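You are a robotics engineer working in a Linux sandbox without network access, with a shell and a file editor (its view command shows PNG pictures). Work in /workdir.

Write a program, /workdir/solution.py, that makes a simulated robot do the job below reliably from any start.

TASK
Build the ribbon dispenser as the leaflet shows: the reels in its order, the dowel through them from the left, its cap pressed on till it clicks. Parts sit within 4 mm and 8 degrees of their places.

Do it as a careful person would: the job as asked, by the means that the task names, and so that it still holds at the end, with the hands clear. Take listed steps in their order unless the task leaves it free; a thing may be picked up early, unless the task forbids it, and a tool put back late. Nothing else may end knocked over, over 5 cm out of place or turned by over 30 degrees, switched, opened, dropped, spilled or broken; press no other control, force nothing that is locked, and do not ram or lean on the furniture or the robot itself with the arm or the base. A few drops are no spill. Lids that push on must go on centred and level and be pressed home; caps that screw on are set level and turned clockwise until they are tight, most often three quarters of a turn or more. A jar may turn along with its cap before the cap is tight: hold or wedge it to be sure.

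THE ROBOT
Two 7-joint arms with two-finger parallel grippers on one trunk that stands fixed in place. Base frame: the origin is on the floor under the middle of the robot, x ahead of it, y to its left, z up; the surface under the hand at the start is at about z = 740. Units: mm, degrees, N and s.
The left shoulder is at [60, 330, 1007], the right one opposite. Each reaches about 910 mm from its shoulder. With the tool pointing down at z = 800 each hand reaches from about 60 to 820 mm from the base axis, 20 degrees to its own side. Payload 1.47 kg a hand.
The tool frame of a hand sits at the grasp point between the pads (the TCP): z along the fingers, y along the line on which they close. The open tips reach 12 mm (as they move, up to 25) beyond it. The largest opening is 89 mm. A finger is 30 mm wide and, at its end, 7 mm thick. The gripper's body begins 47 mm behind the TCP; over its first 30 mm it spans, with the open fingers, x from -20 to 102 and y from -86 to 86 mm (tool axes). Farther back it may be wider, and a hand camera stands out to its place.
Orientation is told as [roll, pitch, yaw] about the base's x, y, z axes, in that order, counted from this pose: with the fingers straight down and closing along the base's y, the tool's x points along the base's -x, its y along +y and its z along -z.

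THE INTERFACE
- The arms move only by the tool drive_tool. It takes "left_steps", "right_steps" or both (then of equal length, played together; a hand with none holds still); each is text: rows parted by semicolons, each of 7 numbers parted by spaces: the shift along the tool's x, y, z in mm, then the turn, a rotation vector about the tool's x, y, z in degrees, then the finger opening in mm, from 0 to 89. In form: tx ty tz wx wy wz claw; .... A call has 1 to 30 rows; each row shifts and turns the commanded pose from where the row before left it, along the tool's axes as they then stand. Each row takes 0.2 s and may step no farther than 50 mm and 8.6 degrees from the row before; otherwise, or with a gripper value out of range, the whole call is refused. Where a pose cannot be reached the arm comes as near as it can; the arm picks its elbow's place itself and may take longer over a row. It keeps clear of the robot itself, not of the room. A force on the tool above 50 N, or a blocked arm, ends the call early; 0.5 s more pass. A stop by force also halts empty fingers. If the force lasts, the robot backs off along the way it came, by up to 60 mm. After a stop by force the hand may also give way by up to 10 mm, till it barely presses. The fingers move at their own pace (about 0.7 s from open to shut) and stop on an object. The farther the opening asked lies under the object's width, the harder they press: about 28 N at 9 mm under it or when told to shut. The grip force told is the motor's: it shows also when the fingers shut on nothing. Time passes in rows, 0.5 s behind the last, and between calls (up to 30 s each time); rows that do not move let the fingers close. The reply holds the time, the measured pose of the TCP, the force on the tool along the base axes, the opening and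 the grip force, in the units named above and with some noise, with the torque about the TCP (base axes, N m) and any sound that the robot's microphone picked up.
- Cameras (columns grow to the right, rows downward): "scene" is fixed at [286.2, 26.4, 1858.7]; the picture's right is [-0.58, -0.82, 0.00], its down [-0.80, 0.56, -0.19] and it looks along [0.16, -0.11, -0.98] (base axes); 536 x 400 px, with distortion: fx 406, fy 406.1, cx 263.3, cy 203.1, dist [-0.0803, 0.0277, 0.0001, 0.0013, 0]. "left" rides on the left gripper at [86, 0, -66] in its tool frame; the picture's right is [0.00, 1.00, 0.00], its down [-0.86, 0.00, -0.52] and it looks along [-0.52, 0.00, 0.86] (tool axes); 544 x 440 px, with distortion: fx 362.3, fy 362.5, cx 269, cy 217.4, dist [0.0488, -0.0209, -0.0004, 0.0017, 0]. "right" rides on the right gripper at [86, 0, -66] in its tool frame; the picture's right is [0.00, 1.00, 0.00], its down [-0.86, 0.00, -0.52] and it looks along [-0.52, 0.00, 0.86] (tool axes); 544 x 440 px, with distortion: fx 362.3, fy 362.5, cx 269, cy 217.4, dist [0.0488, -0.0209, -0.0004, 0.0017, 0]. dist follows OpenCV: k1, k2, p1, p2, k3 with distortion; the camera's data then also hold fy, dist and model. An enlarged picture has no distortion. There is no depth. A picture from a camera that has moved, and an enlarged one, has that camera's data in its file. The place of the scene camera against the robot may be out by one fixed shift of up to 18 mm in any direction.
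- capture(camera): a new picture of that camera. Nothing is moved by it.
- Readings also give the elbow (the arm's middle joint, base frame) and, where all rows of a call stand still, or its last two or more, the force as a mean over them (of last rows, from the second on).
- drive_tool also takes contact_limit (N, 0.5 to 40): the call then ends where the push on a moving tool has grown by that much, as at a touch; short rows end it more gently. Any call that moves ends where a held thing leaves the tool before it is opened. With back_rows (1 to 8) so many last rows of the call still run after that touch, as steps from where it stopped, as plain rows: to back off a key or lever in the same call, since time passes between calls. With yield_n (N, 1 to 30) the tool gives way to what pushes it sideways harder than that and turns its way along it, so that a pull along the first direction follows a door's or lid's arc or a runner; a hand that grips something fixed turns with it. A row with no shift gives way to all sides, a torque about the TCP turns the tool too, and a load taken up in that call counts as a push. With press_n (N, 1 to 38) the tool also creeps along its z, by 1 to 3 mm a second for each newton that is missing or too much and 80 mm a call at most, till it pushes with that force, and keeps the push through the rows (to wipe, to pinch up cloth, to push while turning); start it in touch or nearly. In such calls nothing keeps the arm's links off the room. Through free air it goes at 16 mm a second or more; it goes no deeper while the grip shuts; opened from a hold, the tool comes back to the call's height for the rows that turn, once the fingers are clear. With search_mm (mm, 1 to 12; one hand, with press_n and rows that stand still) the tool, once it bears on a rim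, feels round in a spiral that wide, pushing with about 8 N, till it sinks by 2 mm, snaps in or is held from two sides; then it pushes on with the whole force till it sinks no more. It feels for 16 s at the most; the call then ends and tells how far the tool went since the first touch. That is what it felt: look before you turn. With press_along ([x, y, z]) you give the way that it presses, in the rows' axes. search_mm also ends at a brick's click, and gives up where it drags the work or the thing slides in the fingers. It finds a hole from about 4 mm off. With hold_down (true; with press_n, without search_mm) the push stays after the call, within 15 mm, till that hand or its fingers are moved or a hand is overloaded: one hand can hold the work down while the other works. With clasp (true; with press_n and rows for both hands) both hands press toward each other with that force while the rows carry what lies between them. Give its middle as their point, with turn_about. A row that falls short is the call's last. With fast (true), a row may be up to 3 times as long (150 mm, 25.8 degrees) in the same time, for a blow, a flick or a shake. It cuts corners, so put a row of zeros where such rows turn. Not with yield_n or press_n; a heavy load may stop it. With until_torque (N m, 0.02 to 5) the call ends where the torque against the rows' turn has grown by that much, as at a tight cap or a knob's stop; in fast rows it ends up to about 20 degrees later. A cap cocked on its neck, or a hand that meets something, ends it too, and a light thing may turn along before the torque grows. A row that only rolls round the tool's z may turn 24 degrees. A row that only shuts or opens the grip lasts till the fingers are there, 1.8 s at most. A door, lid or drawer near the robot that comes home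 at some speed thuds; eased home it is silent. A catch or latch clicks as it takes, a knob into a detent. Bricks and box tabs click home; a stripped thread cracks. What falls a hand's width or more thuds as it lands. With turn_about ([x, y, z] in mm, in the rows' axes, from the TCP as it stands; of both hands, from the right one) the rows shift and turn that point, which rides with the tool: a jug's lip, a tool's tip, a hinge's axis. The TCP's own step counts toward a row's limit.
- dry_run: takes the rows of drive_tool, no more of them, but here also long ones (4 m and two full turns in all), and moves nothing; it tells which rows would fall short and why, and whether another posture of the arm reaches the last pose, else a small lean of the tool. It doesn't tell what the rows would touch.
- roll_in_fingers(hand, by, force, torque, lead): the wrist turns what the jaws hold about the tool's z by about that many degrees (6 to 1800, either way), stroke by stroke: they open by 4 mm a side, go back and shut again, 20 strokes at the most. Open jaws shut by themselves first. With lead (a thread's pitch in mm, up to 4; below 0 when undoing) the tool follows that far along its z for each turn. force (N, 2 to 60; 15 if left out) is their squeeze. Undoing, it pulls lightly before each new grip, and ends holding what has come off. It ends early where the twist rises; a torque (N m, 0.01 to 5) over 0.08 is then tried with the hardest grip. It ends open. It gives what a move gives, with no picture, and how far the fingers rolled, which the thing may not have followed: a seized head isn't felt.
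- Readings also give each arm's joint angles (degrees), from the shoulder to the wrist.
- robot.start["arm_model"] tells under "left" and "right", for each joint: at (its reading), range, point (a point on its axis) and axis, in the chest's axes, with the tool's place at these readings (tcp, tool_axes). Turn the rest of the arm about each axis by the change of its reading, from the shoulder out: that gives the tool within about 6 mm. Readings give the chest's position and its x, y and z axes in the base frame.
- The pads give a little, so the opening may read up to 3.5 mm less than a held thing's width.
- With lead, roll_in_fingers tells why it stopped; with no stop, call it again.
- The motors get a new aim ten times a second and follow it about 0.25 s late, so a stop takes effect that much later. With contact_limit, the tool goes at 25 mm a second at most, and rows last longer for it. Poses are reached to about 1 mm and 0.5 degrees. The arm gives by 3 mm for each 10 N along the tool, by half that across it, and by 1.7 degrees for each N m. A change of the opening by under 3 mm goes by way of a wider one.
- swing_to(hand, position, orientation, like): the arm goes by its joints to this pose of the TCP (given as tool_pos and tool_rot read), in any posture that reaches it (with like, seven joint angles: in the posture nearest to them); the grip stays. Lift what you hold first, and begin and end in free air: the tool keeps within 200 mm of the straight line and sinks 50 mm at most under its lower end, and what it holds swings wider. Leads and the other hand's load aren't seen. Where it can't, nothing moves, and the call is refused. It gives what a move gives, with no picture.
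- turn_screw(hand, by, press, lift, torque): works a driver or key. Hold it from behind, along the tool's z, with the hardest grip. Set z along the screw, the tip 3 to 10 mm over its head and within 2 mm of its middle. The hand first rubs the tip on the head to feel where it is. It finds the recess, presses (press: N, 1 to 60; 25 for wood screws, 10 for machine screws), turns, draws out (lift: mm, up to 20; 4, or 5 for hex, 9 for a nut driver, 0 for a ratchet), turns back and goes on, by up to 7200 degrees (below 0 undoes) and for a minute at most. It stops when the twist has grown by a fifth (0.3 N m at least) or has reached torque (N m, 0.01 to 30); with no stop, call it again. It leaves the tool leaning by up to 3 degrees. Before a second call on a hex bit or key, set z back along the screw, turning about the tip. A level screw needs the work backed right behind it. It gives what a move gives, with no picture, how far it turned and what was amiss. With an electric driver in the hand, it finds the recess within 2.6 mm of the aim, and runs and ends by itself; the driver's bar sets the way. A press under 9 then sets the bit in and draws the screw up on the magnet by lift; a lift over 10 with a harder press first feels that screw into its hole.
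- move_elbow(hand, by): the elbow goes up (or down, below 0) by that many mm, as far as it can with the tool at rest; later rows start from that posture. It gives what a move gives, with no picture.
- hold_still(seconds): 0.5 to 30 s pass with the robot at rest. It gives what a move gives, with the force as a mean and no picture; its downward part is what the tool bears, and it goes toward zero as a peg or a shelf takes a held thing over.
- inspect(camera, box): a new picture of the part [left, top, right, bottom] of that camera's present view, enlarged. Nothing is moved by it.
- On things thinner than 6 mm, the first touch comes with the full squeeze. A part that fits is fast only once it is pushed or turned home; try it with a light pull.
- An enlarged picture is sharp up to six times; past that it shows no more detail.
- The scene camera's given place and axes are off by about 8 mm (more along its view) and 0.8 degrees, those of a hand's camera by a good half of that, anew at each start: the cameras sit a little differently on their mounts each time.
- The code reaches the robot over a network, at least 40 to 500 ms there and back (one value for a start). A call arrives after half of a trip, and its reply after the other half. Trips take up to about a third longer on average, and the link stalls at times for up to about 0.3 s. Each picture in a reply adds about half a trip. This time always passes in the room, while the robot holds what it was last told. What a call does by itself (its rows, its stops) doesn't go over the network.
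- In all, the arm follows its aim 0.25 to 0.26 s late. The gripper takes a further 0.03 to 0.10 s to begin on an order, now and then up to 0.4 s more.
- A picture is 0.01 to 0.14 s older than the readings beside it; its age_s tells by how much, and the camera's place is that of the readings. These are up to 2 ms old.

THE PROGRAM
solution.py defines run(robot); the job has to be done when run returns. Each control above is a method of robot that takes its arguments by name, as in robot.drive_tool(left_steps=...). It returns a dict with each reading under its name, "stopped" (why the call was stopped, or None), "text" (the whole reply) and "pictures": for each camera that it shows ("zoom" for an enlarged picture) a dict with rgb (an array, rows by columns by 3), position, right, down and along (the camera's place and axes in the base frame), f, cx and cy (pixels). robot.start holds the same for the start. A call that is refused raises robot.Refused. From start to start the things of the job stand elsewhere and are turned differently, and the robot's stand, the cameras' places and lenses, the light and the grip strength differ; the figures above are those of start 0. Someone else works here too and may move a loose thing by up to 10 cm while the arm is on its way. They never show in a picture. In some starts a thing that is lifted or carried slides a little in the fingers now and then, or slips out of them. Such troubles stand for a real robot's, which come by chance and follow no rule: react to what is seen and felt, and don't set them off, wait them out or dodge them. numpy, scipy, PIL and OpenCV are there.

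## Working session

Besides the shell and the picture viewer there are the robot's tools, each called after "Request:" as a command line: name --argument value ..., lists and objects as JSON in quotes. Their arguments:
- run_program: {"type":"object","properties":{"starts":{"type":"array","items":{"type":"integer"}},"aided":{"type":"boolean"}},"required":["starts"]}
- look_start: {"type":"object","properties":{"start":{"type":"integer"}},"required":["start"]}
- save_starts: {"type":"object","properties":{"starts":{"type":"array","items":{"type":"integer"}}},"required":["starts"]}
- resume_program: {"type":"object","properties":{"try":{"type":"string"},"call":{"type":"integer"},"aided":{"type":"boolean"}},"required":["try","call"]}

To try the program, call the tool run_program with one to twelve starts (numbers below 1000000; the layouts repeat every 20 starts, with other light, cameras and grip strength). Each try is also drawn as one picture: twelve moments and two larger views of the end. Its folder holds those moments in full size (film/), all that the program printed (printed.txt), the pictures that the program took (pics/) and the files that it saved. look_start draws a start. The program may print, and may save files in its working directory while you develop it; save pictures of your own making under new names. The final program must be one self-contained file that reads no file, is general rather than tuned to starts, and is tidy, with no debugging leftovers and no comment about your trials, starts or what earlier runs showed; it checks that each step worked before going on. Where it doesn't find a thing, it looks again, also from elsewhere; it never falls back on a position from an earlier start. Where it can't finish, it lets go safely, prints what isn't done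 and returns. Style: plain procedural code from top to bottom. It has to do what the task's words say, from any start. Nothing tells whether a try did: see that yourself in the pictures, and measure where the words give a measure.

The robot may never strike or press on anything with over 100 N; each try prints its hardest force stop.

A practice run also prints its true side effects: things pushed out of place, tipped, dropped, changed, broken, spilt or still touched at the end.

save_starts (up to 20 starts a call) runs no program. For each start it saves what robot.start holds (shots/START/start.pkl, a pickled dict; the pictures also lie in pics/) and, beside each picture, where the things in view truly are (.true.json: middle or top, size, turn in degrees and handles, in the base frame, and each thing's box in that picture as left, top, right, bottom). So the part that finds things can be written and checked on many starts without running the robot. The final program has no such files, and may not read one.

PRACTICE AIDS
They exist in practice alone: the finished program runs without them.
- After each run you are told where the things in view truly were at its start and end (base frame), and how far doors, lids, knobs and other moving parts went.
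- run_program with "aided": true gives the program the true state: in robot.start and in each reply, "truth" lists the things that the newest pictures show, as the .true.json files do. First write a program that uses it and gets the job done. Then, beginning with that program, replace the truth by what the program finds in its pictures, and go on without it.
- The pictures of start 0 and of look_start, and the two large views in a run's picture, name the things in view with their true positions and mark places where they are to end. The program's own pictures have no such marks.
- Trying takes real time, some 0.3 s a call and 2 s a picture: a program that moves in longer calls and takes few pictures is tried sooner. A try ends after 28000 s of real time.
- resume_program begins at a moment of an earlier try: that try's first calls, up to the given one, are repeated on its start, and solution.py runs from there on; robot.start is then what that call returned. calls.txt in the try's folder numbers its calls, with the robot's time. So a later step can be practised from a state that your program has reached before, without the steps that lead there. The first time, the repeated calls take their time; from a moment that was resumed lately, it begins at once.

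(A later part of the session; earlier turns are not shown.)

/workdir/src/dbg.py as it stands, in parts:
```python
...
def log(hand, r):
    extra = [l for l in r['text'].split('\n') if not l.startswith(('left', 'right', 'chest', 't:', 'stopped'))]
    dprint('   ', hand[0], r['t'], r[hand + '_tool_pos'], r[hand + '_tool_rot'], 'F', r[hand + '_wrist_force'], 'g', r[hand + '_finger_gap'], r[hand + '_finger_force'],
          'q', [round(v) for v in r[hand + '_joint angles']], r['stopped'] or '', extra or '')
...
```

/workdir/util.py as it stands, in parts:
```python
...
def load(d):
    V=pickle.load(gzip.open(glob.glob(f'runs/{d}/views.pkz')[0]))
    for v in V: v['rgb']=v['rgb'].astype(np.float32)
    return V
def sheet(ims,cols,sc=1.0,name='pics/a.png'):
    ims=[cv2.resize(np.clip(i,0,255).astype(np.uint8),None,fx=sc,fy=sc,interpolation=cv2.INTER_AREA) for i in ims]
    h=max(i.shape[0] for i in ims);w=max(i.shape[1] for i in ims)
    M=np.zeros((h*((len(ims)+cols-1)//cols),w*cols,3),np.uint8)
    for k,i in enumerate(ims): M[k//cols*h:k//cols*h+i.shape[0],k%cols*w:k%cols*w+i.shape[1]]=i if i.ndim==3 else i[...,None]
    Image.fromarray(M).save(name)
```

```bash
cd /workdir && cat src/e_look.py src/dbg.py
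```

```text
# ---------------------------------------------------------------- looking

def find_board():
    """Finds the dark board by the bright table around it."""
    scale = 4.0
    across, ahead = np.meshgrid(np.arange(-800, 800, scale), np.arange(100, 950, scale))
    points = np.dstack([ahead, across, np.full(ahead.shape, BOARD_Z)])
    steps = []
    for x in (470, 380, 540):
        for hand in SIDE:
            travel(hand, viewpoint((x + 85, 230 * SIDE[hand], BOARD_Z), 180, 31, 470))
            view = picture(hand)
            light = np.where(view["hidden"] > 0, np.nan, np.log(view["rgb"].mean(2) + 5)).astype(np.float32)
            light[[0, -1]] = light[:, [0, -1]] = np.nan
            plan = sample(light, project(view, points))
            steps.append([np.nan_to_num(np.roll(plan, -2, k) - np.roll(plan, 2, k)).clip(-0.5, 0.5) for k in (0, 1)])
        brighter = np.sum(steps, 0).clip(-0.5, 0.5)
        rim = np.array([(u, 0) for u in (-175, 175)])[:, None] + np.linspace((0, -390), (0, 390), 60)
        ends = np.array([(0, v) for v in (-390, 390)])[:, None] + np.linspace((-175, 0), (175, 0), 30)
        best = (0.0, None)
        for yaw in np.arange(-8, 8.1, 1):
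            score = 0
            for axis, sides in enumerate((rim, ends)):
                kernel = np.zeros((121, 221), np.float32)
                for sign, side in zip((-1, 1), sides):
                    cells = (side @ frame(yaw=yaw)[:2, :2].T / scale).round().astype(int) + (60, 110)
                    kernel[cells[:, 0], cells[:, 1]] = sign / 90
                score = score + cv2.filter2D(brighter[axis], -1, kernel, borderType=cv2.BORDER_CONSTANT)
            score = cv2.GaussianBlur(score, (0, 0), 1.5)
            if score.max() > best[0]:
                best = (score.max(), frame(points[np.unravel_index(score.argmax(), score.shape)], yaw))
        dprint("board", round(float(best[0]), 2), show(best[1]))  # DEBUG
        if best[0] > 0.35:
            state["board"] = best[1]
            return
    raise Failed("the project board was not found")


def calibrate(hand):
    park(OTHER[hand])
    for x, y in ((-30, 60), (-50, 160), (-20, 230)):
        target = carry(state["board"], (x, y * SIDE[hand], 0))
        views = []
        for turn, pitch, distance in ((-70, 10, 230), (0, 20, 260), (55, 0, 200)):
            travel(hand, viewpoint(target, 180 + turn * SIDE[hand], pitch, distance))
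            views.append(picture(hand))
        mount, yaw, share = fit_mount(views)
        dprint("mount", hand, between(np.eye(4), mount).round(2), round(yaw, 2), round(share, 2))  # DEBUG
        if share > 0.5:
            state["mount"][hand] = mount
            state["board"] = frame(state["board"][:3, 3], yaw)
            return
    raise Failed(f"the {hand} camera could not be calibrated on the board's grid")


def near_hand(xyz):
    return "left" if xyz[1] > np.clip(state["board"][1, 3], -60, 60) else "right"


def first_in_reach(hand, poses):
    for pose in poses:
        if posture(hand, pose) is not None:
            return pose
    raise Failed(f"a pose is out of the {hand} arm's reach")


def yaws_across(hand, pose):
    """The two tool yaws that put the fingers on a thing's two ends, the handier one first."""
    middle = 180 + bearing(hand, pose[:3, 3]) / 2
    return sorted((heading(pose) - 90, heading(pose) + 90), key=lambda yaw: abs(wrap(yaw - middle)))


def look_at(hand, target, yaws, distance, above=10.0):
    park(OTHER[hand])
    travel(hand, first_in_reach(hand, (viewpoint(target, yaw, pitch, distance, above)
                                       for pitch in (20, 30, 10, 0, 40, -15) for yaw in (*yaws, 180 + bearing(hand, target)))))
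    return picture(hand)


def home(stand, name):
    return stand @ frame(PLACES[name])


def covered(view, stand, name):
    """The view with all marked as hidden that the parts in the stand may cover of this thing."""
    view = {**view, "hidden": view["hidden"].copy()}
    eye = view["pose"][:3, 3]
    for other in state["fitted"]:
        place = home(stand, other)
        if other == name:
            continue
        if other in REELS and name in REELS:
            if np.linalg.norm(place[:3, 3] - eye) < np.linalg.norm(home(stand, name)[:3, 3] - eye):
                hide(view, [carry(place, turned((-10.5, 28), (10.5, 28)))])
        elif other in REELS:
            hide(view, [carry(place, turned((-12, 30), (12, 30)))])
        elif other == "bar":
            hide(view, [carry(place, box((-88, 88), (-7, 7), (-6, 7)))])
        elif name == "stand":
            side = -1 if other == "dowel" else 1
            hide(view, [carry(stand @ frame((0, AXLE_Y, HOLE_Z)), turned((side * 100, 14), (side * 115, 14)))])
    if name in ("dowel", "cap"):
        hide(view, [carry(stand, box((side * 70, side * 92), DEPTH, (0, WALL_TOP))) for side in (-1, 1)])
    return view


def notch_contrast(view, stand):
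    """How much darker the walls' tops are where this pose has the notches than at the back."""
    spots = box((-84, -83, 83, 84), (NOTCH_Y - 2, NOTCH_Y + 2, -NOTCH_Y - 2, -NOTCH_Y + 2), (WALL_TOP,))
    light = np.log(sample(view["rgb"], project(view, carry(stand, spots))[None])[0].mean(1) + 5)
    return light[spots[:, 1] > 0].mean() - light[spots[:, 1] < 0].mean()


def fit_stand(view, start):
    pose, score = fit("stand", start, [covered(view, start, "stand")])
    return pose, score * (1 if "bar" in state["fitted"] else np.clip(0.9 + notch_contrast(view, pose), 0.7, 1))


def find(name, view, hint=None):
    """The thing's likeliest pose in this view and a score, which is 0 if it isn't there.

    A hint is tried before the whole view is searched."""
    def attempt(start):
        return fit_stand(view, start) if name == "stand" else fit(name, start, [view], reach=18)

    if name != "stand" and state["fitted"]:
        view = covered(view, state["seen"]["stand"], name)
    pose, score = attempt(hint) if hint is not None else (None, 0.0)
    if score < 0.8:
        pose, score = max([(pose, score)] + [attempt(start) for start in poses_near(name, view)], key=lambda r: r[1])
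    dprint("find", name, round(float(score), 2), show(pose))  # DEBUG
    return pose, score * (score > (0.7 if name == "stand" else 0.55))


def survey():
    """Notes the rough poses of all things that three views over the board show."""
    views = []
    for y in (-230, 0, 230):
        target = carry(state["board"], (30, y, 0))
        views.append(look_at(near_hand(target), target, [180], 400))
    for name in ("stand", *PLACES):
        pose, score = max((find(name, view) for view in views), key=lambda result: result[1])
        if score:
            state["seen"][name] = pose


def search(name, hand=None):
    """Looks over the board part by part until the thing is seen; notes its rough pose."""
    likely = state["seen"].get(name, state["board"])[:3, 3]
    for x, distance in ((30, 390), (-90, 330), (110, 330)):
        targets = carry(state["board"], [(x, y, 0) for y in (0, 230, -230)])
        for target in sorted(targets, key=lambda spot: np.linalg.norm(spot - likely)):
            if hand in (None, near_hand(target)) or abs(target[1] - state["board"][1, 3]) < 50:
                pose, score = find(name, look_at(hand or near_hand(target), target, [180], distance))
                if score:
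                    state["seen"][name] = pose
                    return
    raise Failed(f"the {name} was not found")


def locate(name, hand=None):
    """Takes a close look at the thing from above. Returns the hand that looked, the pose and the view."""
    distance = {"stand": 235, "dowel": 240, "bar": 220}.get(name, 190)
    if name not in state["seen"]:
        search(name, hand)
    for _ in range(5):
        hint = state["seen"][name]
        looker = hand or near_hand(hint[:3, 3])
        target = hint[:3, 3] + (0, 0, 26 if name == "stand" else 0)
        view = look_at(looker, target, yaws_across(looker, hint), distance)
        pose, score = find(name, view, hint)
        if not score:
            search(name, hand)
            continue
        state["seen"][name] = pose
        if np.linalg.norm(pose[:3, 3] - hint[:3, 3]) < 20:
            return looker, pose, view
    raise Failed(f"the {name} could not be located")


def seated(name, stand, view):
    """Whether the view shows this part at its place in the stand."""
    place = home(stand, name)
    slack = (3, 3, 3, 0, 3, 3) if name in REELS or name == "bar" else (4, 2, 0, 0, 0, 0)
    pose, score = fit("head" if name == "dowel" else name, place, [covered(view, stand, name)], slack, stand, 10)
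    off = between(place, pose)
    dprint("seated", name, round(float(score), 2), off.round(1))  # DEBUG
    if score > 0.5:
        state["seen"][name] = pose
    return score > 0.5 and np.abs(off[:3]).max() < 4 and np.linalg.norm(off[3:]) < (2 if name == "bar" else 7.5)

import pickle
KEPT = []
def dprint(*a):
    with open('log.txt', 'a') as f: print(*a, file=f)
def log(hand, r):
    extra = [l for l in r['text'].split('\n') if not l.startswith(('left', 'right', 'chest', 't:', 'stopped'))]
    dprint('   ', hand[0], r['t'], r[hand + '_tool_pos'], r[hand + '_tool_rot'], 'F', r[hand + '_wrist_force'], 'g', r[hand + '_finger_gap'], r[hand + '_finger_force'],
          'q', [round(v) for v in r[hand + '_joint angles']], r['stopped'] or '', extra or '')
def keep(hand, view):
    KEPT.append(dict(view, rgb=view['rgb'].astype(np.uint8), hidden=view['hidden'].copy(), hand=hand, tool=tool(hand), gap=opening(hand), t=state['reading']['t'],
                     truth=state.get('truth')))
    dprint('    picture', len(KEPT) - 1, hand)
def dump():
    import gzip
    with gzip.open('views.pkz', 'wb', compresslevel=1) as f: pickle.dump(KEPT, f)
def begin(robot):
    start = robot.start
    state.update(robot=robot, reading=start, arms=start["arm_model"], chest=np.array(start["chest position"]), heard="",
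                 grip={"left": 89, "right": 89}, mount={"left": np.eye(4), "right": np.eye(4)})
def show(p):
    return None if p is None else (p[:3, 3].round(1).tolist(), Rotation.from_matrix(p[:3, :3]).as_euler('xyz', degrees=True).round(1).tolist())
```

```bash
cd /workdir && cat src/f_steps.py; cat util.py ed.py t13.py
```

```text
# ---------------------------------------------------------------- handling

def take(hand, name, pose, view, grasp, gap):
    """Comes down on the thing, after a second look from just above it, and shuts the fingers on it."""
    hold = np.linalg.inv(pose) @ grasp
    state["grip"][hand] = gap
    travel(hand, backed(grasp, 45), height=BOARD_Z + 120)
    if name != "stand":
        before = pose
        pose, score = fit(name, pose, [view, picture(hand)], (5, 5, 5, 0, 3, 5), pose, 10)
        dprint("again", name, round(float(score), 2), between(before, pose).round(1), show(pose))  # DEBUG
        state["seen"][name] = pose = levelled(pose)
        if score < 0.5:
            raise Failed(f"the {name} is no longer where it was seen")
    settle(hand, backed(pose @ hold, 45))
    shut_on(hand, name, pose, pose @ hold)


def shut_on(hand, name, pose, grasp):
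    if move(hand, grasp, pace=6, contact_limit=6):
        raise Failed(f"the fingers met something on the way to the {name}")
    settle(hand, grasp)
    gap = state["grip"][hand]
    grip(hand, 0)
    if not holds(hand, name):
        grip(hand, gap)
        raise Failed(f"the fingers missed the {name}")
    seat = np.linalg.inv(grasp) @ pose
    seat[[0, 2], 3] -= between(grasp, tool(hand))[[0, 2]]
    state["load"][hand] = {"name": name, "seat": seat, "from": pose, "gap": gap}


def carried(hand):
    return tool(hand) @ state["load"][hand]["seat"]


def tool_for(hand, pose):
    """The tool pose that brings the carried thing to this pose."""
    return pose @ np.linalg.inv(state["load"][hand]["seat"])


def remeasure(hand, views):
    """Finds how the carried thing sits in the fingers now."""
    load = state["load"][hand]
    slack = (6, 1.5, 6, 0, 6, 1) if load["name"] == "dowel" else (6, 0.3, 6, 0, 0 if load["name"] in REELS else 4, 0)
    pose, score = fit(load["name"], carried(hand), views, slack, tool(hand), 18)
    dprint("held", load["name"], round(float(score), 2), between(tool(hand) @ frame(load["seat"][:3, 3]), pose @ frame() @ np.linalg.inv(load["seat"]) @ frame(load["seat"][:3, 3])).round(1))  # DEBUG
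    if score < 0.5:
        raise Failed(f"the {load['name']} can't be made out in the fingers")
    load["seat"] = np.linalg.inv(tool(hand)) @ pose


def let_go(hand, gap=None):
    load = state["load"].pop(hand)
    state["seen"][load["name"]] = tool(hand) @ load["seat"]
    grip(hand, gap or load["gap"])
    move(hand, raised(tool(hand), 45), pace=15)
    state["grip"][hand] = 89


def put_back(hand):
    """Sets the carried thing down where it was taken from."""
    goal = tool_for(hand, state["load"][hand]["from"])
    if np.linalg.norm(between(tool(hand), goal)[:3]) > 10:
        travel(hand, raised(goal, 45))
        move(hand, goal, pace=4, contact_limit=4)
    let_go(hand)


def free_hands():
    """After a step went wrong: both hands end empty and above the work."""
    for hand in SIDE:
        for _ in range(3):
            try:
                if hand in state["load"]:
                    put_back(hand)
                if opening(hand) < 5:
                    grip(hand, 20)
                move(hand, raised(tool(hand), max(0, BOARD_Z + 120 - tool(hand)[2, 3])), pace=15)
                state["grip"][hand] = 89
                break
            except (Failed, state["robot"].Refused) as trouble:
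                print("While clearing up:", trouble)


# ---------------------------------------------------------------- the steps of the leaflet

def building_place():
    """Between the racks and the parts' rests, facing the robot, as near its middle as may be."""
    return state["board"] @ frame((-15, np.clip(-state["board"][1, 3], -85, 5), 0), -90)


def stands_well(stand):
    off = between(building_place(), stand)
    return np.linalg.norm(off[:2]) < 15 and abs(off[5]) < 7


def place_stand():
    """Lifts the stand by an end wall and sets it down with its front toward the robot."""
    goal = building_place()
    _, stand, _ = locate("stand")
    if stands_well(stand):
        return
    options = []
    for hand in SIDE:
        for end in (1,) if state["fitted"] else (-1, 1):
            for yaw in (90, -90):
                hold = tool_at((86 * end, 0, WALL_TOP), yaw)
                for part in (1, 0.5):
                    aim = goal @ frame(yaw=between(goal, stand)[5] * (1 - part))
                    joints = [posture(hand, raised(pose @ hold, up)) for pose in (stand, aim) for up in (0, 80)]
                    if all(j is not None for j in joints):
                        outside = carry(np.linalg.inv(state["board"]) @ stand, (110 * end, 0, 0))
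                        camera = carry(np.linalg.inv(state["board"]) @ stand @ hold, (102, 0, 0))
                        cost = (max(abs(j[6]) for j in joints) / 10 + 40 * (1 - part) + max(0, camera[0] - 200)
                                + max(0, abs(outside[1]) - 130) * (outside[0] > 30) + max(0, 60 - joints[0][3]))
                        options.append((cost, hand, hold, aim))
    if not options:
        raise Failed("the stand is out of reach")
    _, hand, hold, aim = min(options, key=lambda option: option[0])
    _, seen, view = locate("stand", hand)
    if np.linalg.norm(between(stand, seen)) > 10:
        raise Failed("the stand has been moved")
    take(hand, "stand", seen, view, seen @ hold, 34)
    turn = wrist_yaw(hand, aim @ hold) - wrist_yaw(hand, seen @ hold)
    path = [frame(seen[:3, 3] + part * (aim[:3, 3] - seen[:3, 3]) + (0, 0, 72), heading(seen) + part * turn) @ hold
            for part in np.linspace(0, 1, 2 + int(abs(turn) // 15))]
    move(hand, *path, raised(aim @ hold, 15), pace=25)
    move(hand, raised(aim @ hold, -2), pace=3, contact_limit=5)
    let_go(hand)
    state["seen"]["stand"] = aim
    locate("stand", hand)


def place_reel(reel):
    hand, pose, view = locate(reel)
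    grasp = first_in_reach(hand, (backed(tool_at(pose[:3, 3], yaw, pitch), REEL_RADIUS - 10 + tip_reach(18))
                                  for pitch in (15, 30) for yaw in yaws_across(hand, pose)))
    take(hand, reel, pose, view, grasp, 36)
    move(hand, raised(tool(hand), 45), pace=15)
    for shift in (0, 1.2, -1.2):
        _, stand, view = locate("stand", hand)
        remeasure(hand, [view])
        centre = state["load"][hand]["seat"][:3, 3]
        place = home(stand, reel) @ frame((shift, -1, 0))
        goal = tool_at(place[:3, 3], yaws_across(hand, place)[0]) @ frame((-centre[0], 0, -centre[2]))
        # The fingers don't fit between two reels: they stop just over the neighbours and the reel slides home.
        goal[2, 3] = max(goal[2, 3], place[2, 3] + REEL_RADIUS + tip_reach(18) + 1.5)
        if posture(hand, goal) is None:
            raise Failed("the stand is out of reach")
        move(hand, raised(goal, 55))
        settle(hand, raised(goal, 55))
        if not move(hand, raised(goal, 14), pace=5, contact_limit=4):
            settle(hand, raised(goal, 14))
            move(hand, goal, pace=3, contact_limit=4)
        dprint("above", between(goal, tool(hand)).round(1))  # DEBUG
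        if tool(hand)[2, 3] < goal[2, 3] + 2.5:
            let_go(hand, 23)
            return hand
        move(hand, raised(goal, 55), pace=15)
    raise Failed(f"the {reel} reel doesn't go into its slot")


def dowel_grasp(pose):
    return pose @ tool_at((-106, 0, tip_reach(24) - 9), 0)


def thread_dowel():
    """The left hand pushes the dowel in while the right hand's fingers back the far wall."""
    _, pose, view = locate("dowel", "left")
    take("left", "dowel", pose, view, dowel_grasp(pose), 44)
    move("left", raised(tool("left"), 60), pace=15)
    stand = state["seen"]["stand"]
    ready = frame((-212, AXLE_Y, HOLE_Z))
    travel("left", tool_for("left", stand @ ready), height=BOARD_Z + 100)
    for shift in ((0, 0), (0, -1.5), (1.5, 0), (-1.5, 0)):
        views = []
        for pitch, x in ((35, -90), (0, -110), (20, -40)):
            travel("right", viewpoint(carry(stand, (x, 0, 26)), 180, pitch, 235))
            views.append(picture("right"))
        seen, score = find("stand", views[-1], stand)
        if not score or np.linalg.norm(between(stand, seen)) > 15:
            raise Failed("the stand has been moved")
        stand = seen
        remeasure("left", views)
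        state["grip"]["right"] = 40
        backing = stand @ tool_at((WALL_OUT + 17.5, AXLE_Y, 22 + tip_reach(40)), 0)
        travel("right", raised(backing, 45))
        if move("right", backing, pace=6, contact_limit=5):
            raise Failed("the fingers met something beside the stand")
        start = stand @ frame((0, *shift)) @ ready
        move("left", tool_for("left", start))
        settle("left", tool_for("left", start))
        for ahead in (70, 140, 195, 209):
            if move("left", tool_for("left", start @ frame((ahead, 0, 0))), pace=5, contact_limit=4):
                break
        short = PLACES["dowel"][0] - between(stand, carried("left"))[0]
        dprint("in", round(short, 1), between(stand, carried("left")).round(1))  # DEBUG
        move("right", raised(backing, 50), pace=15)
        state["grip"]["right"] = 89
        if short < 3:
            let_go("left")
            return "right"
        move("left", tool_for("left", start), pace=8)
    raise Failed("the dowel doesn't go through")


def squeeze(by):
    """Both hands move toward each other. Returns the force between them and whether a click was heard."""
    clicked = False
    line = tool("left")[:3, 3] - tool("right")[:3, 3]
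    line = line * (1, 1, 0) / np.linalg.norm(line[:2])
    for hand in SIDE:
        drive(hand, [np.r_[-SIDE[hand] * by * line @ tool(hand)[:3, :3], 0, 0, 0], np.zeros(6), np.zeros(6)])
        clicked |= any(sound in state["reading"]["text"] for sound in ("snap", "click"))
    forces = np.subtract(state["reading"]["left_wrist_force"], state["reading"]["right_wrist_force"])
    return forces @ line / 2, clicked


def press_cap():
    """The left hand holds the dowel's head while the right hand presses the cap on and tries it with a pull."""
    _, pose, view = locate("cap", "right")
    pose = frame(pose[:3, 3], heading(state["board"]) - 90)
    take("right", "cap", pose, view, pose @ tool_at((6, 0, tip_reach(24) - 4), 180), 40)
    move("right", raised(tool("right"), 50), pace=15)
    _, stand, view = locate("stand", "right")
    if not seated("dowel", stand, view):
        raise Failed("the dowel is not in its place")
    remeasure("right", [view])
    dowel = state["seen"]["dowel"]
    place = stand @ frame((between(stand, dowel)[0] + 107, AXLE_Y, 33.7))
    travel("right", tool_for("right", place @ frame((30, 0, 0))), height=BOARD_Z + 90)
    state["grip"]["left"] = 44
    grasp = dowel_grasp(home(stand, "dowel") @ frame((-1, 0, 0)))
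    travel("left", backed(grasp, 45))
    settle("left", backed(grasp, 45))
    shut_on("left", "dowel", dowel, grasp)
    remeasure("right", [picture("right")])
    for shift in ((0, 0), (0, 2), (2, 0), (-2, 0), (0, -2)):
        start = tool_for("right", place @ frame((22, *shift)))
        move("right", start)
        settle("right", start)
        move("right", tool_for("right", place @ frame((3, *shift))), pace=2, contact_limit=4)
        dprint("on", between(place, carried("right")).round(1))  # DEBUG
        if between(place, carried("right"))[0] < 8:
            break
    else:
        move("right", start)
        raise Failed("the cap doesn't go on the dowel")
    clicked = False
    for _ in range(16):
        force, click = squeeze(2)
        clicked |= click
        dprint("   press", round(force, 1), clicked)  # DEBUG
        if force > (12 if clicked else 20):
            break
    span = np.linalg.norm(between(tool("left"), tool("right"))[:3])
    for _ in range(14):
        force, _ = squeeze(-2)
        parted = np.linalg.norm(between(tool("left"), tool("right"))[:3]) - span
        dprint("   pull", round(force, 1), round(parted, 1))  # DEBUG
        if force < -2.5 or parted > 5:
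            break
    if force > -2.5:
        move("right", start)
        raise Failed("the cap didn't click home")
    squeeze(-force * 0.7)
    let_go("right")
    let_go("left")
    return "right"


def bar_pose(place, along, first, second):
    """The bar shifted along itself, with its two ends off their places by (sideways, up)."""
    (y1, z1), (y2, z2) = first, second
    return place @ frame((along, (y1 + y2) / 2, (z1 + z2) / 2), np.degrees((y1 - y2) / 172), np.degrees((z2 - z1) / 172))


def place_bar():
    """The bar fits tightly: one end is rubbed into its notch and pushed home, then the other."""
    hand, pose, view = locate("bar")
    grasp = first_in_reach(hand, (tool_at(pose[:3, 3], yaw + 90) @ frame((8, 0, 3.5 - tip_reach(10)))
                                  for yaw in sorted(yaws_across(hand, pose), key=lambda yaw: abs(wrap(yaw - 90 - bearing(hand, pose[:3, 3]))))))
    take(hand, "bar", pose, view, grasp, 28)
    move(hand, raised(tool(hand), 70), pace=15)
    for _ in range(3):
        _, stand, view = locate("stand", hand)
        remeasure(hand, [view])
        places = [home(stand, "bar") @ frame(yaw=yaw) for yaw in (0, 180)]
        place = min(places, key=lambda p: abs(wrap(wrist_yaw(hand, tool_for(hand, p)) - 180 - bearing(hand, p[:3, 3]))))
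        # Laid across the walls in front of the notches, the bar comes level at a known height.
        across = frame(stand[:3, :3] @ (0, -6, WALL_TOP + 5 - PLACES["bar"][2])) @ place
        travel(hand, tool_for(hand, raised(across, 14)))
        if not move(hand, tool_for(hand, raised(across, -8)), pace=1.5, contact_limit=5):
            continue
        dprint("touch", between(across, carried(hand)).round(1))  # DEBUG
        across[:2, 3] = carried(hand)[:2, 3]
        state["load"][hand]["seat"] = np.linalg.inv(tool(hand)) @ frame(across[:3, 3], heading(carried(hand)))
        start = tool_for(hand, bar_pose(place, -2, (0, 17), (0, 27)))
        move(hand, raised(tool(hand), 8), start)
        settle(hand, start)
        sways = (0, 1.5, -1.5, 2, -2, 2, -2, 1.5, -1.5, 0)
        path = [bar_pose(place, -2, (sway, up), (sway, up + 10)) for sway, up in zip(sways, np.linspace(13, 4, 10))]
        path += [bar_pose(place, along, (0, 1.5), (0, 13.5)) for along in (-2, 1.5)]
        path += [bar_pose(place, 1, (0, 1), (sway, up)) for sway, up in zip(sways, np.linspace(12.5, 4, 10))]
        move(hand, *(tool_for(hand, pose) for pose in path), pace=1.5, contact_limit=9)
        dprint("rubbed", between(place, carried(hand)).round(1))  # DEBUG
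        move(hand, tool_for(hand, raised(place, -1)), pace=1.5, contact_limit=4)
        dprint("bar", between(place, carried(hand)).round(1))  # DEBUG
        if carried(hand)[2, 3] < place[2, 3] + 3:
            let_go(hand, 13.5)
            return hand
        move(hand, start, pace=5)
    raise Failed("the guide bar doesn't go into the notches")


def review(hand):
    """Looks at the stand; only the parts that are seen at their places count as fitted."""
    _, stand, view = locate("stand", hand)
    amiss = [name for name in state["fitted"] if not seated(name, stand, view)]
    if amiss:
        view = look_at(hand, carry(stand, (0, 0, 26)), [yaws_across(hand, stand)[0] + 20 * SIDE[hand]], 260)
        amiss = [name for name in amiss if not seated(name, stand, view)]
    state["fitted"] = [name for name in state["fitted"] if name not in amiss]
    if amiss:
        raise Failed("not at its place: " + ", ".join(amiss))


def next_step():
    for hand in SIDE:
        if hand not in state["mount"]:
            calibrate(hand)
    if not state["seen"]:
        survey()
    name = next(name for name in PLACES if name not in state["fitted"])
    if "stand" not in state["seen"] or not stands_well(state["seen"]["stand"]) and REELS[-1] not in state["fitted"]:
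        place_stand()
        return
    hand = place_reel(name) if name in REELS else {"dowel": thread_dowel, "cap": press_cap, "bar": place_bar}[name]()
    state["fitted"].append(name)
    review(hand)


def run(robot):
    start = robot.start
    state.update(robot=robot, reading=start, arms=start["arm_model"], chest=np.array(start["chest position"]),
                 grip={"left": 89, "right": 89}, mount={}, load={}, seen={}, fitted=[])
    try:  # DEBUG
        for hand in SIDE:
            swing(hand, tool_at((420, 330 * SIDE[hand], 1100), 180, 20))
        find_board()
        troubles = 0
        while len(state["fitted"]) < len(PLACES) and troubles < 5:
            try:
                next_step()
            except (Failed, robot.Refused) as trouble:
                troubles += 1
                print(round(state["reading"]["t"]), "Trouble:", str(trouble)[:100])
                dprint("TROUBLE", trouble)  # DEBUG
                free_hands()
        for hand in SIDE:
            park(hand)
        missing = [name for name in PLACES if name not in state["fitted"]]
        print("Not done: " + ", ".join(missing) if missing else "The dispenser is built.")
    finally:  # DEBUG
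        dump()  # DEBUG
import gzip,pickle,numpy as np,cv2,glob
from PIL import Image
def load(d):
    V=pickle.load(gzip.open(glob.glob(f'runs/{d}/views.pkz')[0]))
    for v in V: v['rgb']=v['rgb'].astype(np.float32)
    return V
def sheet(ims,cols,sc=1.0,name='pics/a.png'):
    ims=[cv2.resize(np.clip(i,0,255).astype(np.uint8),None,fx=sc,fy=sc,interpolation=cv2.INTER_AREA) for i in ims]
    h=max(i.shape[0] for i in ims);w=max(i.shape[1] for i in ims)
    M=np.zeros((h*((len(ims)+cols-1)//cols),w*cols,3),np.uint8)
    for k,i in enumerate(ims): M[k//cols*h:k//cols*h+i.shape[0],k%cols*w:k%cols*w+i.shape[1]]=i if i.ndim==3 else i[...,None]
    Image.fromarray(M).save(name)
def sub(path, a, b):
    path = '/workdir/src/' + path
    s = open(path).read(); assert s.count(a) == 1, (path, a, s.count(a)); open(path, 'w').write(s.replace(a, b))
def cut(path, a, b, new):
    path = '/workdir/src/' + path
    s = open(path).read(); i = s.index(a); j = s.index(b, i) if b else len(s); open(path, 'w').write(s[:i] + new + s[j:])
from t10 import *
s.dprint=lambda *a:print(*a)
def big(v,k=3):
    L=v['lens'].copy();L[:2]*=k;L[:2,2]+=(k-1)/2
    return cv2.resize(v['rgb'],None,fx=k,fy=k,interpolation=cv2.INTER_CUBIC).clip(0,255).astype(np.uint8),dict(v,lens=L)
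def dr(v,vb,name,pose,im,col=(0,255,0)):
    p,n,_=s.outline(v,name,pose)
    for q in s.project(vb,p): cv2.circle(im,tuple((q*16).round().astype(int)),16,col,-1,shift=4)
def truth(v,key):
    T=v['truth']['things'] if isinstance(v['truth'],dict) else v['truth']
    return ([t for t in T if key in t['name']] or [None])[0]
if __name__=='__main__':
  V=load('011_start5'); s.state.update(board=s.frame((550,-46,748)),seen={},fitted=[])
  ims=[]
  v=V[60]; p=v['tool']@s.frame((-0.6,0,19.8),0,0,180)
  im,vb=big(v,5); dr(v,vb,'bar',p,im,(255,0,0)); ims.append(im[0:600,1100:1600])
  print(v['rgb'][40,232:292].mean(1).round()); print(s.likeness(v,'bar')[40,232:292].round(1))
  v=V[58]; p=s.frame((445.5,-66.5,761),90.3)
  im,vb=big(v,5); dr(v,vb,'bar',p,im,(255,0,0)); ims.append(im[500:1100,560:1060])
  v=V[62]; p=s.frame((504,-44,793),-88)
  im,vb=big(v,5); dr(v,vb,'bar',p,im,(255,0,0)); ims.append(im[650:1250,500:1000])
  sheet(ims,3)
```

```bash
cd /workdir && cat t10.py t14.py; ls runs | tail -40; ls pics; ls runs/012_start13; ls shots/0
```

```text
import sys,time,importlib
from util import *
import solution as s
def draw(v,name,pose,im,col=(0,255,0)):
    p,n,_=s.outline(v,name,pose)
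    for q in s.project(v,p): cv2.circle(im,tuple((q*16).round().astype(int)),8,col,-1,shift=4)
if __name__=='__main__':
  ims=[]
  for d in ('007_start3','007_start6'):
    V=load(d);k=d.split('start')[1]
    import json
    T={x['name']:x for x in json.load(open(f'shots/{k}/pics/000_scene.true.json'))['things']}
    s.state['board']=s.frame(np.array(T['guide bar']['centre'])+[105,20,-13])
    for i,names in ((6,['stand']),(13,['stand']),(7,['red','pink','green','yellow']),(8,['yellow']),(9,['dowel']),(14,['orange','blue','purple']),(15,['cap']),(16,['bar'])):
        v=V[i];im=v['rgb'].astype(np.uint8)
        for n in names:
            t=time.time();R=[s.fit(n,c,[v],reach=12 if n=='stand' else 18) for c in s.poses_near(n,v)]
            R.sort(key=lambda r:-r[1]);p=R[0][0]
            tr=[x for m,x in T.items() if (n+' ' in m+' ') and not (n=='dowel' and 'cap' in m)][0]
            print(d,i,n,(p[:3,3]-tr['centre']).round(1),round(s.heading(p),1),tr['yaw'],[round(float(r[1]),2) for r in R[:6]],round(time.time()-t,1))
            draw(v,n,p,im)
        ims.append(im)
  sheet([ims[i] for i in (1,2,5,8,13,14)],3,1)
import pickle,numpy as np,solution as s
st=pickle.load(open('shots/0/start.pkl','rb'))
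s.state.update(arms=st['arm_model'],chest=np.array(st['chest position']))
def ik(hand,goal):
    joints = np.array([-s.SIDE[hand] * s.bearing(hand, goal[:3, 3]), 10, 0, 100, 0, 85, 0.0])
    joints[6] = s.between(s.forward(hand, joints)[0], goal)[5] * np.sign(s.forward(hand, joints)[2][6, 2]) * -1
    for it in range(40):
        pose, points, axes = s.forward(hand, joints)
        step = s.between(pose, goal)
        miss = np.r_[pose[:3, :3] @ step[:3], 300 * pose[:3, :3] @ np.radians(step[3:])]
        if np.linalg.norm(miss) < 1: break
        jacobian = np.vstack([np.cross(axes, pose[:3, 3] - points).T, 300 * axes.T])
        jacobian[:, 2] = 0
        change = jacobian.T @ np.linalg.solve(jacobian @ jacobian.T + 100 * np.eye(6), miss)
        joints += np.degrees(change * min(1, 0.3 / np.abs(change).max()))
    return it,joints.round(),np.linalg.norm(miss).round(1),points[3].round(),points[5].round()
for x in (447,400,345,286):
  for pitch in (0,10,20):
    g=s.viewpoint(np.array([x,-360,764]),180,pitch,190)
    print(x,pitch,g[:3,3].round(),*ik('right',g))
print(st['arm_model']['right']['range'])
002_start1
003_start1
004_start4
005_start1
006_start8
007_start3
007_start6
008_start8
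009_start8
010_start8
011_start0
011_start2
011_start5
012_start1
012_start10
012_start11
012_start12
012_start13
012_start3
012_start4
012_start6
012_start7
012_start9
a.png
m0.png
m12.png
m18.png
m6.png
calls.txt
film
film.png
log.txt
pics
printed.txt
solution.py
views.pkz
pics
start.pkl
```

View /workdir/start0/pics/000_scene.png

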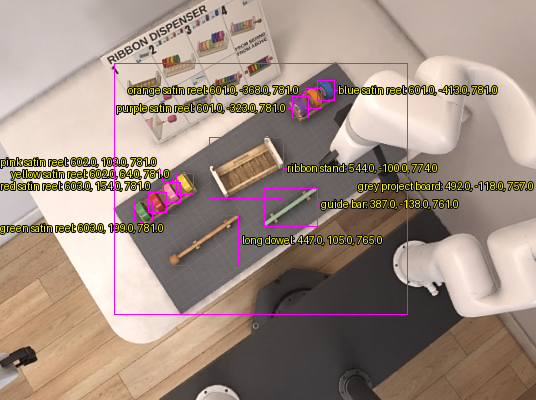

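View /workdir/runs/012_start13/film.png

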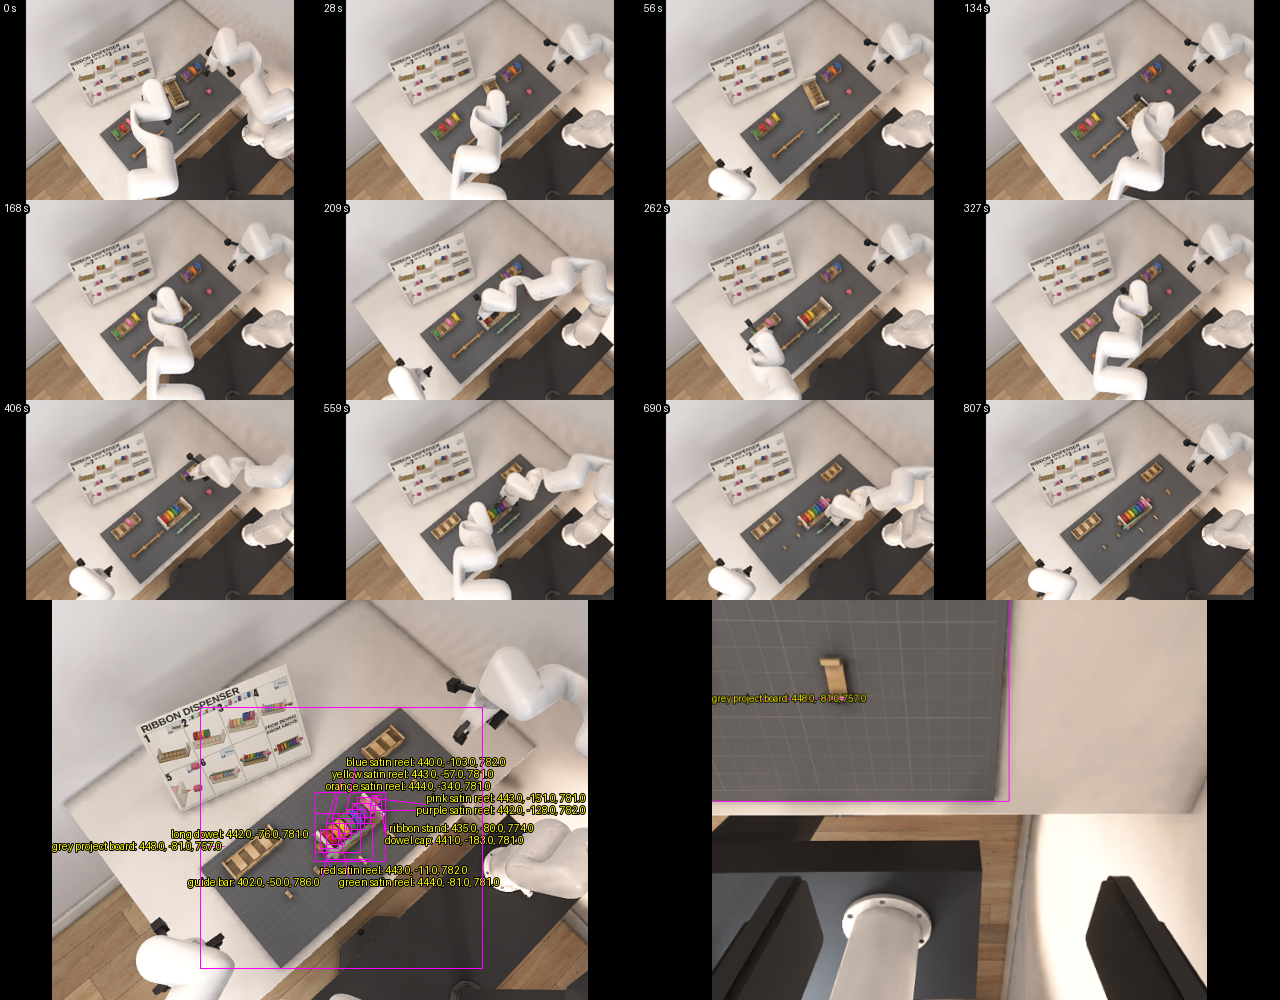

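```bash
cd /workdir && for d in runs/012_start{1,3,4,6,7,9,10,11,12,13} runs/011_start{0,2,5}; do echo "$d: $(grep -c picture $d/log.txt) pics; $(cat $d/printed.txt | tr '\n' '|' | cut -c1-400)"; done; python3 -c "
import json
T=json.load(open('shots/0/pics/000_scene.true.json'))
for t in T['things']: print(t)
"
```

```text
runs/012_start1: 31 pics; 206 Trouble: not at its place: orange|224 Trouble: the fingers met something on the way to the orange|236 Trouble: the fingers met something on the way to the orange|249 Trouble: the fingers met something on the way to the orange|263 Trouble: the fingers met something on the way to the orange|Not done: orange, yellow, green, blue, purple, pink, dowel, cap, bar|
runs/012_start3: 53 pics; 435 Trouble: the stand is out of reach|470 Trouble: the stand is out of reach|504 Trouble: the stand is out of reach|537 Trouble: the stand is out of reach|573 Trouble: the stand is out of reach|Not done: pink, dowel, cap, bar|
runs/012_start4: 58 pics; The dispenser is built.|
runs/012_start6: 61 pics; 116 Trouble: the stand slipped out of the fingers|The dispenser is built.|
runs/012_start7: 63 pics; 120 Trouble: the stand slipped out of the fingers|170 Trouble: not at its place: red|The dispenser is built.|
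runs/012_start9: 59 pics; The dispenser is built.|
runs/012_start10: 65 pics; 122 Trouble: the fingers missed the stand|770 Trouble: the guide bar doesn't go into the notches|The dispenser is built.|
runs/012_start11: 58 pics; The dispenser is built.|
runs/012_start12: 57 pics; The dispenser is built.|
runs/012_start13: 71 pics; 277 Trouble: the green slipped out of the fingers|735 Trouble: not at its place: bar|763 Trouble: the fingers met something on the way to the bar|782 Trouble: the fingers met something on the way to the bar|799 Trouble: the fingers met something on the way to the bar|Not done: bar|
runs/011_start0: 53 pics; 630 Trouble: a pose is out of the right arm's reach|635 Trouble: a pose is out of the right arm's reach|638 Trouble: a pose is out of the right arm's reach|641 Trouble: a pose is out of the right arm's reach|644 Trouble: a pose is out of the right arm's reach|Not done: cap, bar|
runs/011_start2: 64 pics; The dispenser is built.|
runs/011_start5: 63 pics; The dispenser is built.|
{'name': 'ribbon stand', 'centre': [544.0, -100.0, 774.0], 'size': [182.0, 86.0, 52.0], 'yaw': 84.0, 'tilt': 0, 'foot_top_z': [748.0, 800.0], 'box': [209, 137, 283, 198]}
{'name': 'red satin reel', 'centre': [603.0, 154.0, 781.0], 'size': [55.0, 55.0, 18.0], 'yaw': -175.0, 'tilt': 90, 'foot_top_z': [754.0, 809.0], 'box': [148, 192, 166, 212]}
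{'name': 'orange satin reel', 'centre': [601.0, -368.0, 781.0], 'size': [55.0, 55.0, 18.0], 'yaw': -175.0, 'tilt': 90, 'foot_top_z': [754.0, 809.0], 'box': [305, 88, 321, 108]}
{'name': 'yellow satin reel', 'centre': [602.0, 64.0, 781.0], 'size': [55.0, 55.0, 18.0], 'yaw': -175.0, 'tilt': 90, 'foot_top_z': [754.0, 809.0], 'box': [176, 173, 193, 194]}
{'name': 'green satin reel', 'centre': [603.0, 199.0, 781.0], 'size': [55.0, 55.0, 18.0], 'yaw': -175.0, 'tilt': 90, 'foot_top_z': [754.0, 809.0], 'box': [134, 201, 152, 221]}
{'name': 'blue satin reel', 'centre': [601.0, -413.0, 781.0], 'size': [55.0, 55.0, 18.0], 'yaw': -175.0, 'tilt': 90, 'foot_top_z': [754.0, 809.0], 'box': [317, 80, 334, 100]}
{'name': 'purple satin reel', 'centre': [601.0, -323.0, 781.0], 'size': [55.0, 55.0, 18.0], 'yaw': -175.0, 'tilt': 90, 'foot_top_z': [754.0, 809.0], 'box': [292, 96, 308, 117]}
{'name': 'pink satin reel', 'centre': [602.0, 109.0, 781.0], 'size': [55.0, 55.0, 18.0], 'yaw': -175.0, 'tilt': 90, 'foot_top_z': [754.0, 809.0], 'box': [163, 182, 180, 202]}
{'name': 'long dowel', 'centre': [447.0, 105.0, 765.0], 'size': [24.0, 24.0, 218.0], 'yaw': -86.0, 'tilt': 90, 'foot_top_z': [753.0, 777.0], 'box': [169, 215, 238, 265]}
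{'name': 'guide bar', 'centre': [387.0, -138.0, 761.0], 'size': [172.0, 10.0, 10.0], 'yaw': -90.0, 'tilt': 0, 'foot_top_z': [756.0, 766.0], 'box': [264, 188, 317, 226]}
{'name': 'dowel cap', 'centre': [446.0, -359.0, 764.0], 'size': [24.0, 24.0, 22.0], 'yaw': -90.0, 'tilt': 88, 'foot_top_z': [751.0, 776.0]}
{'name': 'grey project board', 'centre': [492.0, -118.0, 757.0], 'size': [780.0, 350.0, 34.0], 'yaw': -90.0, 'tilt': 0, 'foot_top_z': [740.0, 774.0], 'box': [114, 63, 407, 314]}
```

```bash
cd /workdir && cat src/x_bar.py; for s in 4 9 13 10; do echo == $s; grep -n -E "^(board|mount)" runs/012_start$s/log.txt; grep -n -B3 -m1 "find bar" <(awk '/pull/{f=1} f' runs/012_start$s/log.txt) | cut -c1-150; done; sed -n 1,5p runs/012_start4/calls.txt | cut -c1-200; wc -l runs/012_start4/calls.txt
```

```text
def run(robot):
    begin(robot) if 'arm_model' in robot.start else state.update(robot=robot, reading=robot.start, heard='')
    state['grip'] = {'left': 89, 'right': 0}
    h = 'right'
    goal = tool_at((494.3, -8.0, 814.9), -88.8)
    def say(tag):
        r = state['reading']
        extra = [l for l in r['text'].split('\n') if not l.startswith(('left', 'right', 'chest', 't:', 'stopped'))]
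        print(tag, r['t'], between(goal, tool(h)).round(1).tolist(), r['right_wrist_force'], r['right_moment'], (r['stopped'] or '')[:150], extra)
    for dx, dy, dw in ((0, 0, 0), (1.5, 0, 0), (0, 1.5, 0), (-1.5, -1.5, 0), (0, 0, 0.8), (1, 1, -0.8)):
        g = goal @ frame((dx, dy, 0), dw)
        move(h, raised(g, 16)); move(h, raised(g, 16))
        move(h, g, pace=1.5, contact_limit=3); say(f'touch {dx} {dy} {dw}')
        drive(h, [np.zeros(6)] * 5, press_n=8, search_mm=3); say('  search')
        move(h, raised(tool(h), 20), pace=5)
    picture(h) if 0 else None
== 4
5:board 0.5 ([596.0, 12.0, 748.0], [0.0, 0.0, 1.0])
13:mount left [ 1.77  1.62  2.56  0.65 -0.28 -0.22] -0.01 0.86
21:mount right [ 0.34  2.5   6.73 -0.5   0.51 -0.65] -0.25 0.82
38-seated cap 1.0 [-1.1  0.   0.   0.   0.  -0. ]
39-    r 565.3 [435.7, -6.1, 889.8] [0.1, 20.2, 179.8] F [-0.5, -0.4, 0.6] g 88.0 0.0 q [31, 3, 14, 132, -28, 34, 66]  
40-    picture 54 right
41:find bar 1.0 ([489.9, -5.5, 761.0], [0.0, 0.0, 89.8])
== 9
5:board 0.65 ([496.0, -112.0, 748.0], [0.0, 0.0, 1.0])
13:mount left [ 3.59 -2.67 -1.41 -0.06  0.29 -0.55] 0.71 0.9
21:mount right [-2.28  2.89 -7.17  0.01 -0.07 -0.66] 1.09 0.9
32-seated cap 1.0 [-0.5  0.2  0.   0.   0.  -0. ]
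33-    r 616.7 [337.5, -134.5, 890.5] [-0.4, 19.7, -179.2] F [-0.6, 0.2, -0.8] g 88.6 0.1 q [13, -34, 31, 164, 8, 31, 34]  
34-    picture 53 right
35:find bar 1.0 ([389.5, -133.0, 761.0], [0.0, 0.0, 91.1])
== 13
5:board 0.67 ([448.0, -80.0, 748.0], [0.0, 0.0, -1.0])
13:mount left [-0.11  3.99 -1.29  0.27 -0.12  0.01] 0.0 0.9
21:mount right [ 0.5  -1.41  3.85  0.2   0.23  0.06] -0.03 0.91
32-seated cap 1.0 [-0.7  0.1  0.   0.   0.  -0. ]
33-    r 678.1 [396.4, -138.4, 891.4] [0.2, 20.2, -0.1] F [0.3, -0.5, 0.9] g 88.6 0.0 q [41, 4, -16, 124, 10, 71, -160]  
34-    picture 59 right
35:find bar 0.8 ([343.2, -139.6, 761.0], [0.0, 0.0, 89.9])
== 10
5:board 0.71 ([544.0, -8.0, 748.0], [0.0, 0.0, -1.0])
13:mount left [ 2.55 -2.15 -0.62 -0.51 -0.25 -0.23] -0.31 0.91
21:mount right [ 0.58 -3.29 -8.69 -0.25 -0.16  0.18] -0.38 0.89
35-seated cap 1.0 [-0.5 -0.1  0.   0.   0.   0. ]
36-    r 657.3 [384.2, -27.3, 889.4] [0.0, 19.8, 179.5] F [-0.3, -0.9, 0.0] g 88.9 0.0 q [-5, -10, 52, 142, -13, 31, 59]  
37-    picture 56 right
38:find bar 1.0 ([438.1, -28.4, 761.0], [0.0, 0.0, 89.7])
1 3.5 s swing_to
2 7.2 s swing_to
3 9.4 s drive_tool
4 9.6 s capture
5 11.9 s drive_tool
315 runs/012_start4/calls.txt
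```

```bash
cd /workdir && python3 - <<'E'
import glob,re
for d in sorted(glob.glob('runs/01[12]_start*')):
    L=open(d+'/log.txt').read().split('\n');out=[]
    for i,l in enumerate(L):
        if l.startswith('above'):
            v=[float(x) for x in re.findall(r'-?\d+\.\d*',l)]
            st='contact' in L[i-1] or 'touch' in L[i-1] or 'push' in L[i-1]
            out.append(f"{-v[2]:.1f}{'*' if st else ''}")
    print(d[5:],' '.join(out))
E
grep -h -B1 "^above" runs/012_start7/log.txt | head -8 | cut -c1-260
```

```text
011_start0 3.7 3.7 -0.3 0.1 0.7 -0.2 -0.1 0.1 -0.3
011_start2 -1.1 4.7 -0.2 -0.0 -0.2 -0.0 1.5 -0.3
011_start5 -0.6 -0.8 0.3 0.2 1.0 -0.8 -0.2
012_start1 0.1 -0.9
012_start10 0.5 -0.0 -0.3 -0.3 0.2 -0.3 1.0
012_start11 0.1 -0.3 -0.7 -0.3 -0.6 -0.1 -0.2
012_start12 -0.6 0.4 -0.4 -0.8 1.1 -0.1 0.1
012_start13 -0.3 0.6 0.2 -0.2 3.3 0.9 2.5 0.5 0.7
012_start3 1.1 -0.9 0.9 -0.3 -1.3 -0.7
012_start4 0.2 -0.0 0.1 -0.0 -0.2 -0.3 3.8 0.4
012_start6 0.3 1.8 0.1 -0.3 -0.0 -0.2 3.0 -0.5
012_start7 1.9 -1.2 0.6 1.6 0.1 0.5 0.9 -0.1
012_start9 -0.8 0.1 -0.0 -0.4 0.5 0.3 -0.2
    l 162.7 [388.6, -27.7, 836.9] [0.1, 0.0, -178.6] F [0.7, -0.2, 0.0] g 18.0 27.6 q [11, 17, 38, 123, -14, 44, 59] stopped in row 6 (left hand): the force on the tool changed by as much as was asked; the commanded pose now lies on the row's line, as far alon
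above [-0.7  1.6 -1.9 -0.1 -0.   0.3]
--
    l 198.6 [388.8, -26.3, 833.8] [-0.2, -0.1, -178.1] F [-0.4, -0.4, 0.3] g 18.0 27.9 q [11, 17, 38, 123, -15, 44, 60]  
above [-0.5  0.1  1.2  0.2 -0.1 -0.2]
--
    r 237.0 [391.1, -48.5, 835.6] [-0.2, 0.0, -177.3] F [0.4, -0.9, -0.6] g 18.1 28.2 q [6, 6, 34, 135, -5, 40, 41]  
above [ 1.9 -1.5 -0.6  0.2 -0.  -0. ]
```

```bash
cd /workdir && cat > t16.py <<'E'
from t13 import *
V=load('012_start13'); ims=[V[59]['rgb'],V[62]['rgb']]
W=load('012_start4')
import re
L=open('runs/012_start4/log.txt').read()
i=int(re.findall(r'picture (\d+) right\nfind cap',L)[-1]); print(i)
ims+= [W[i]['rgb'],W[i+1]['rgb'],W[i+3]['rgb'],W[5]['rgb']]
sheet(ims,3,0.9)
E
rm -f pics/a.png; python3 t16.py
```

```text
49
```

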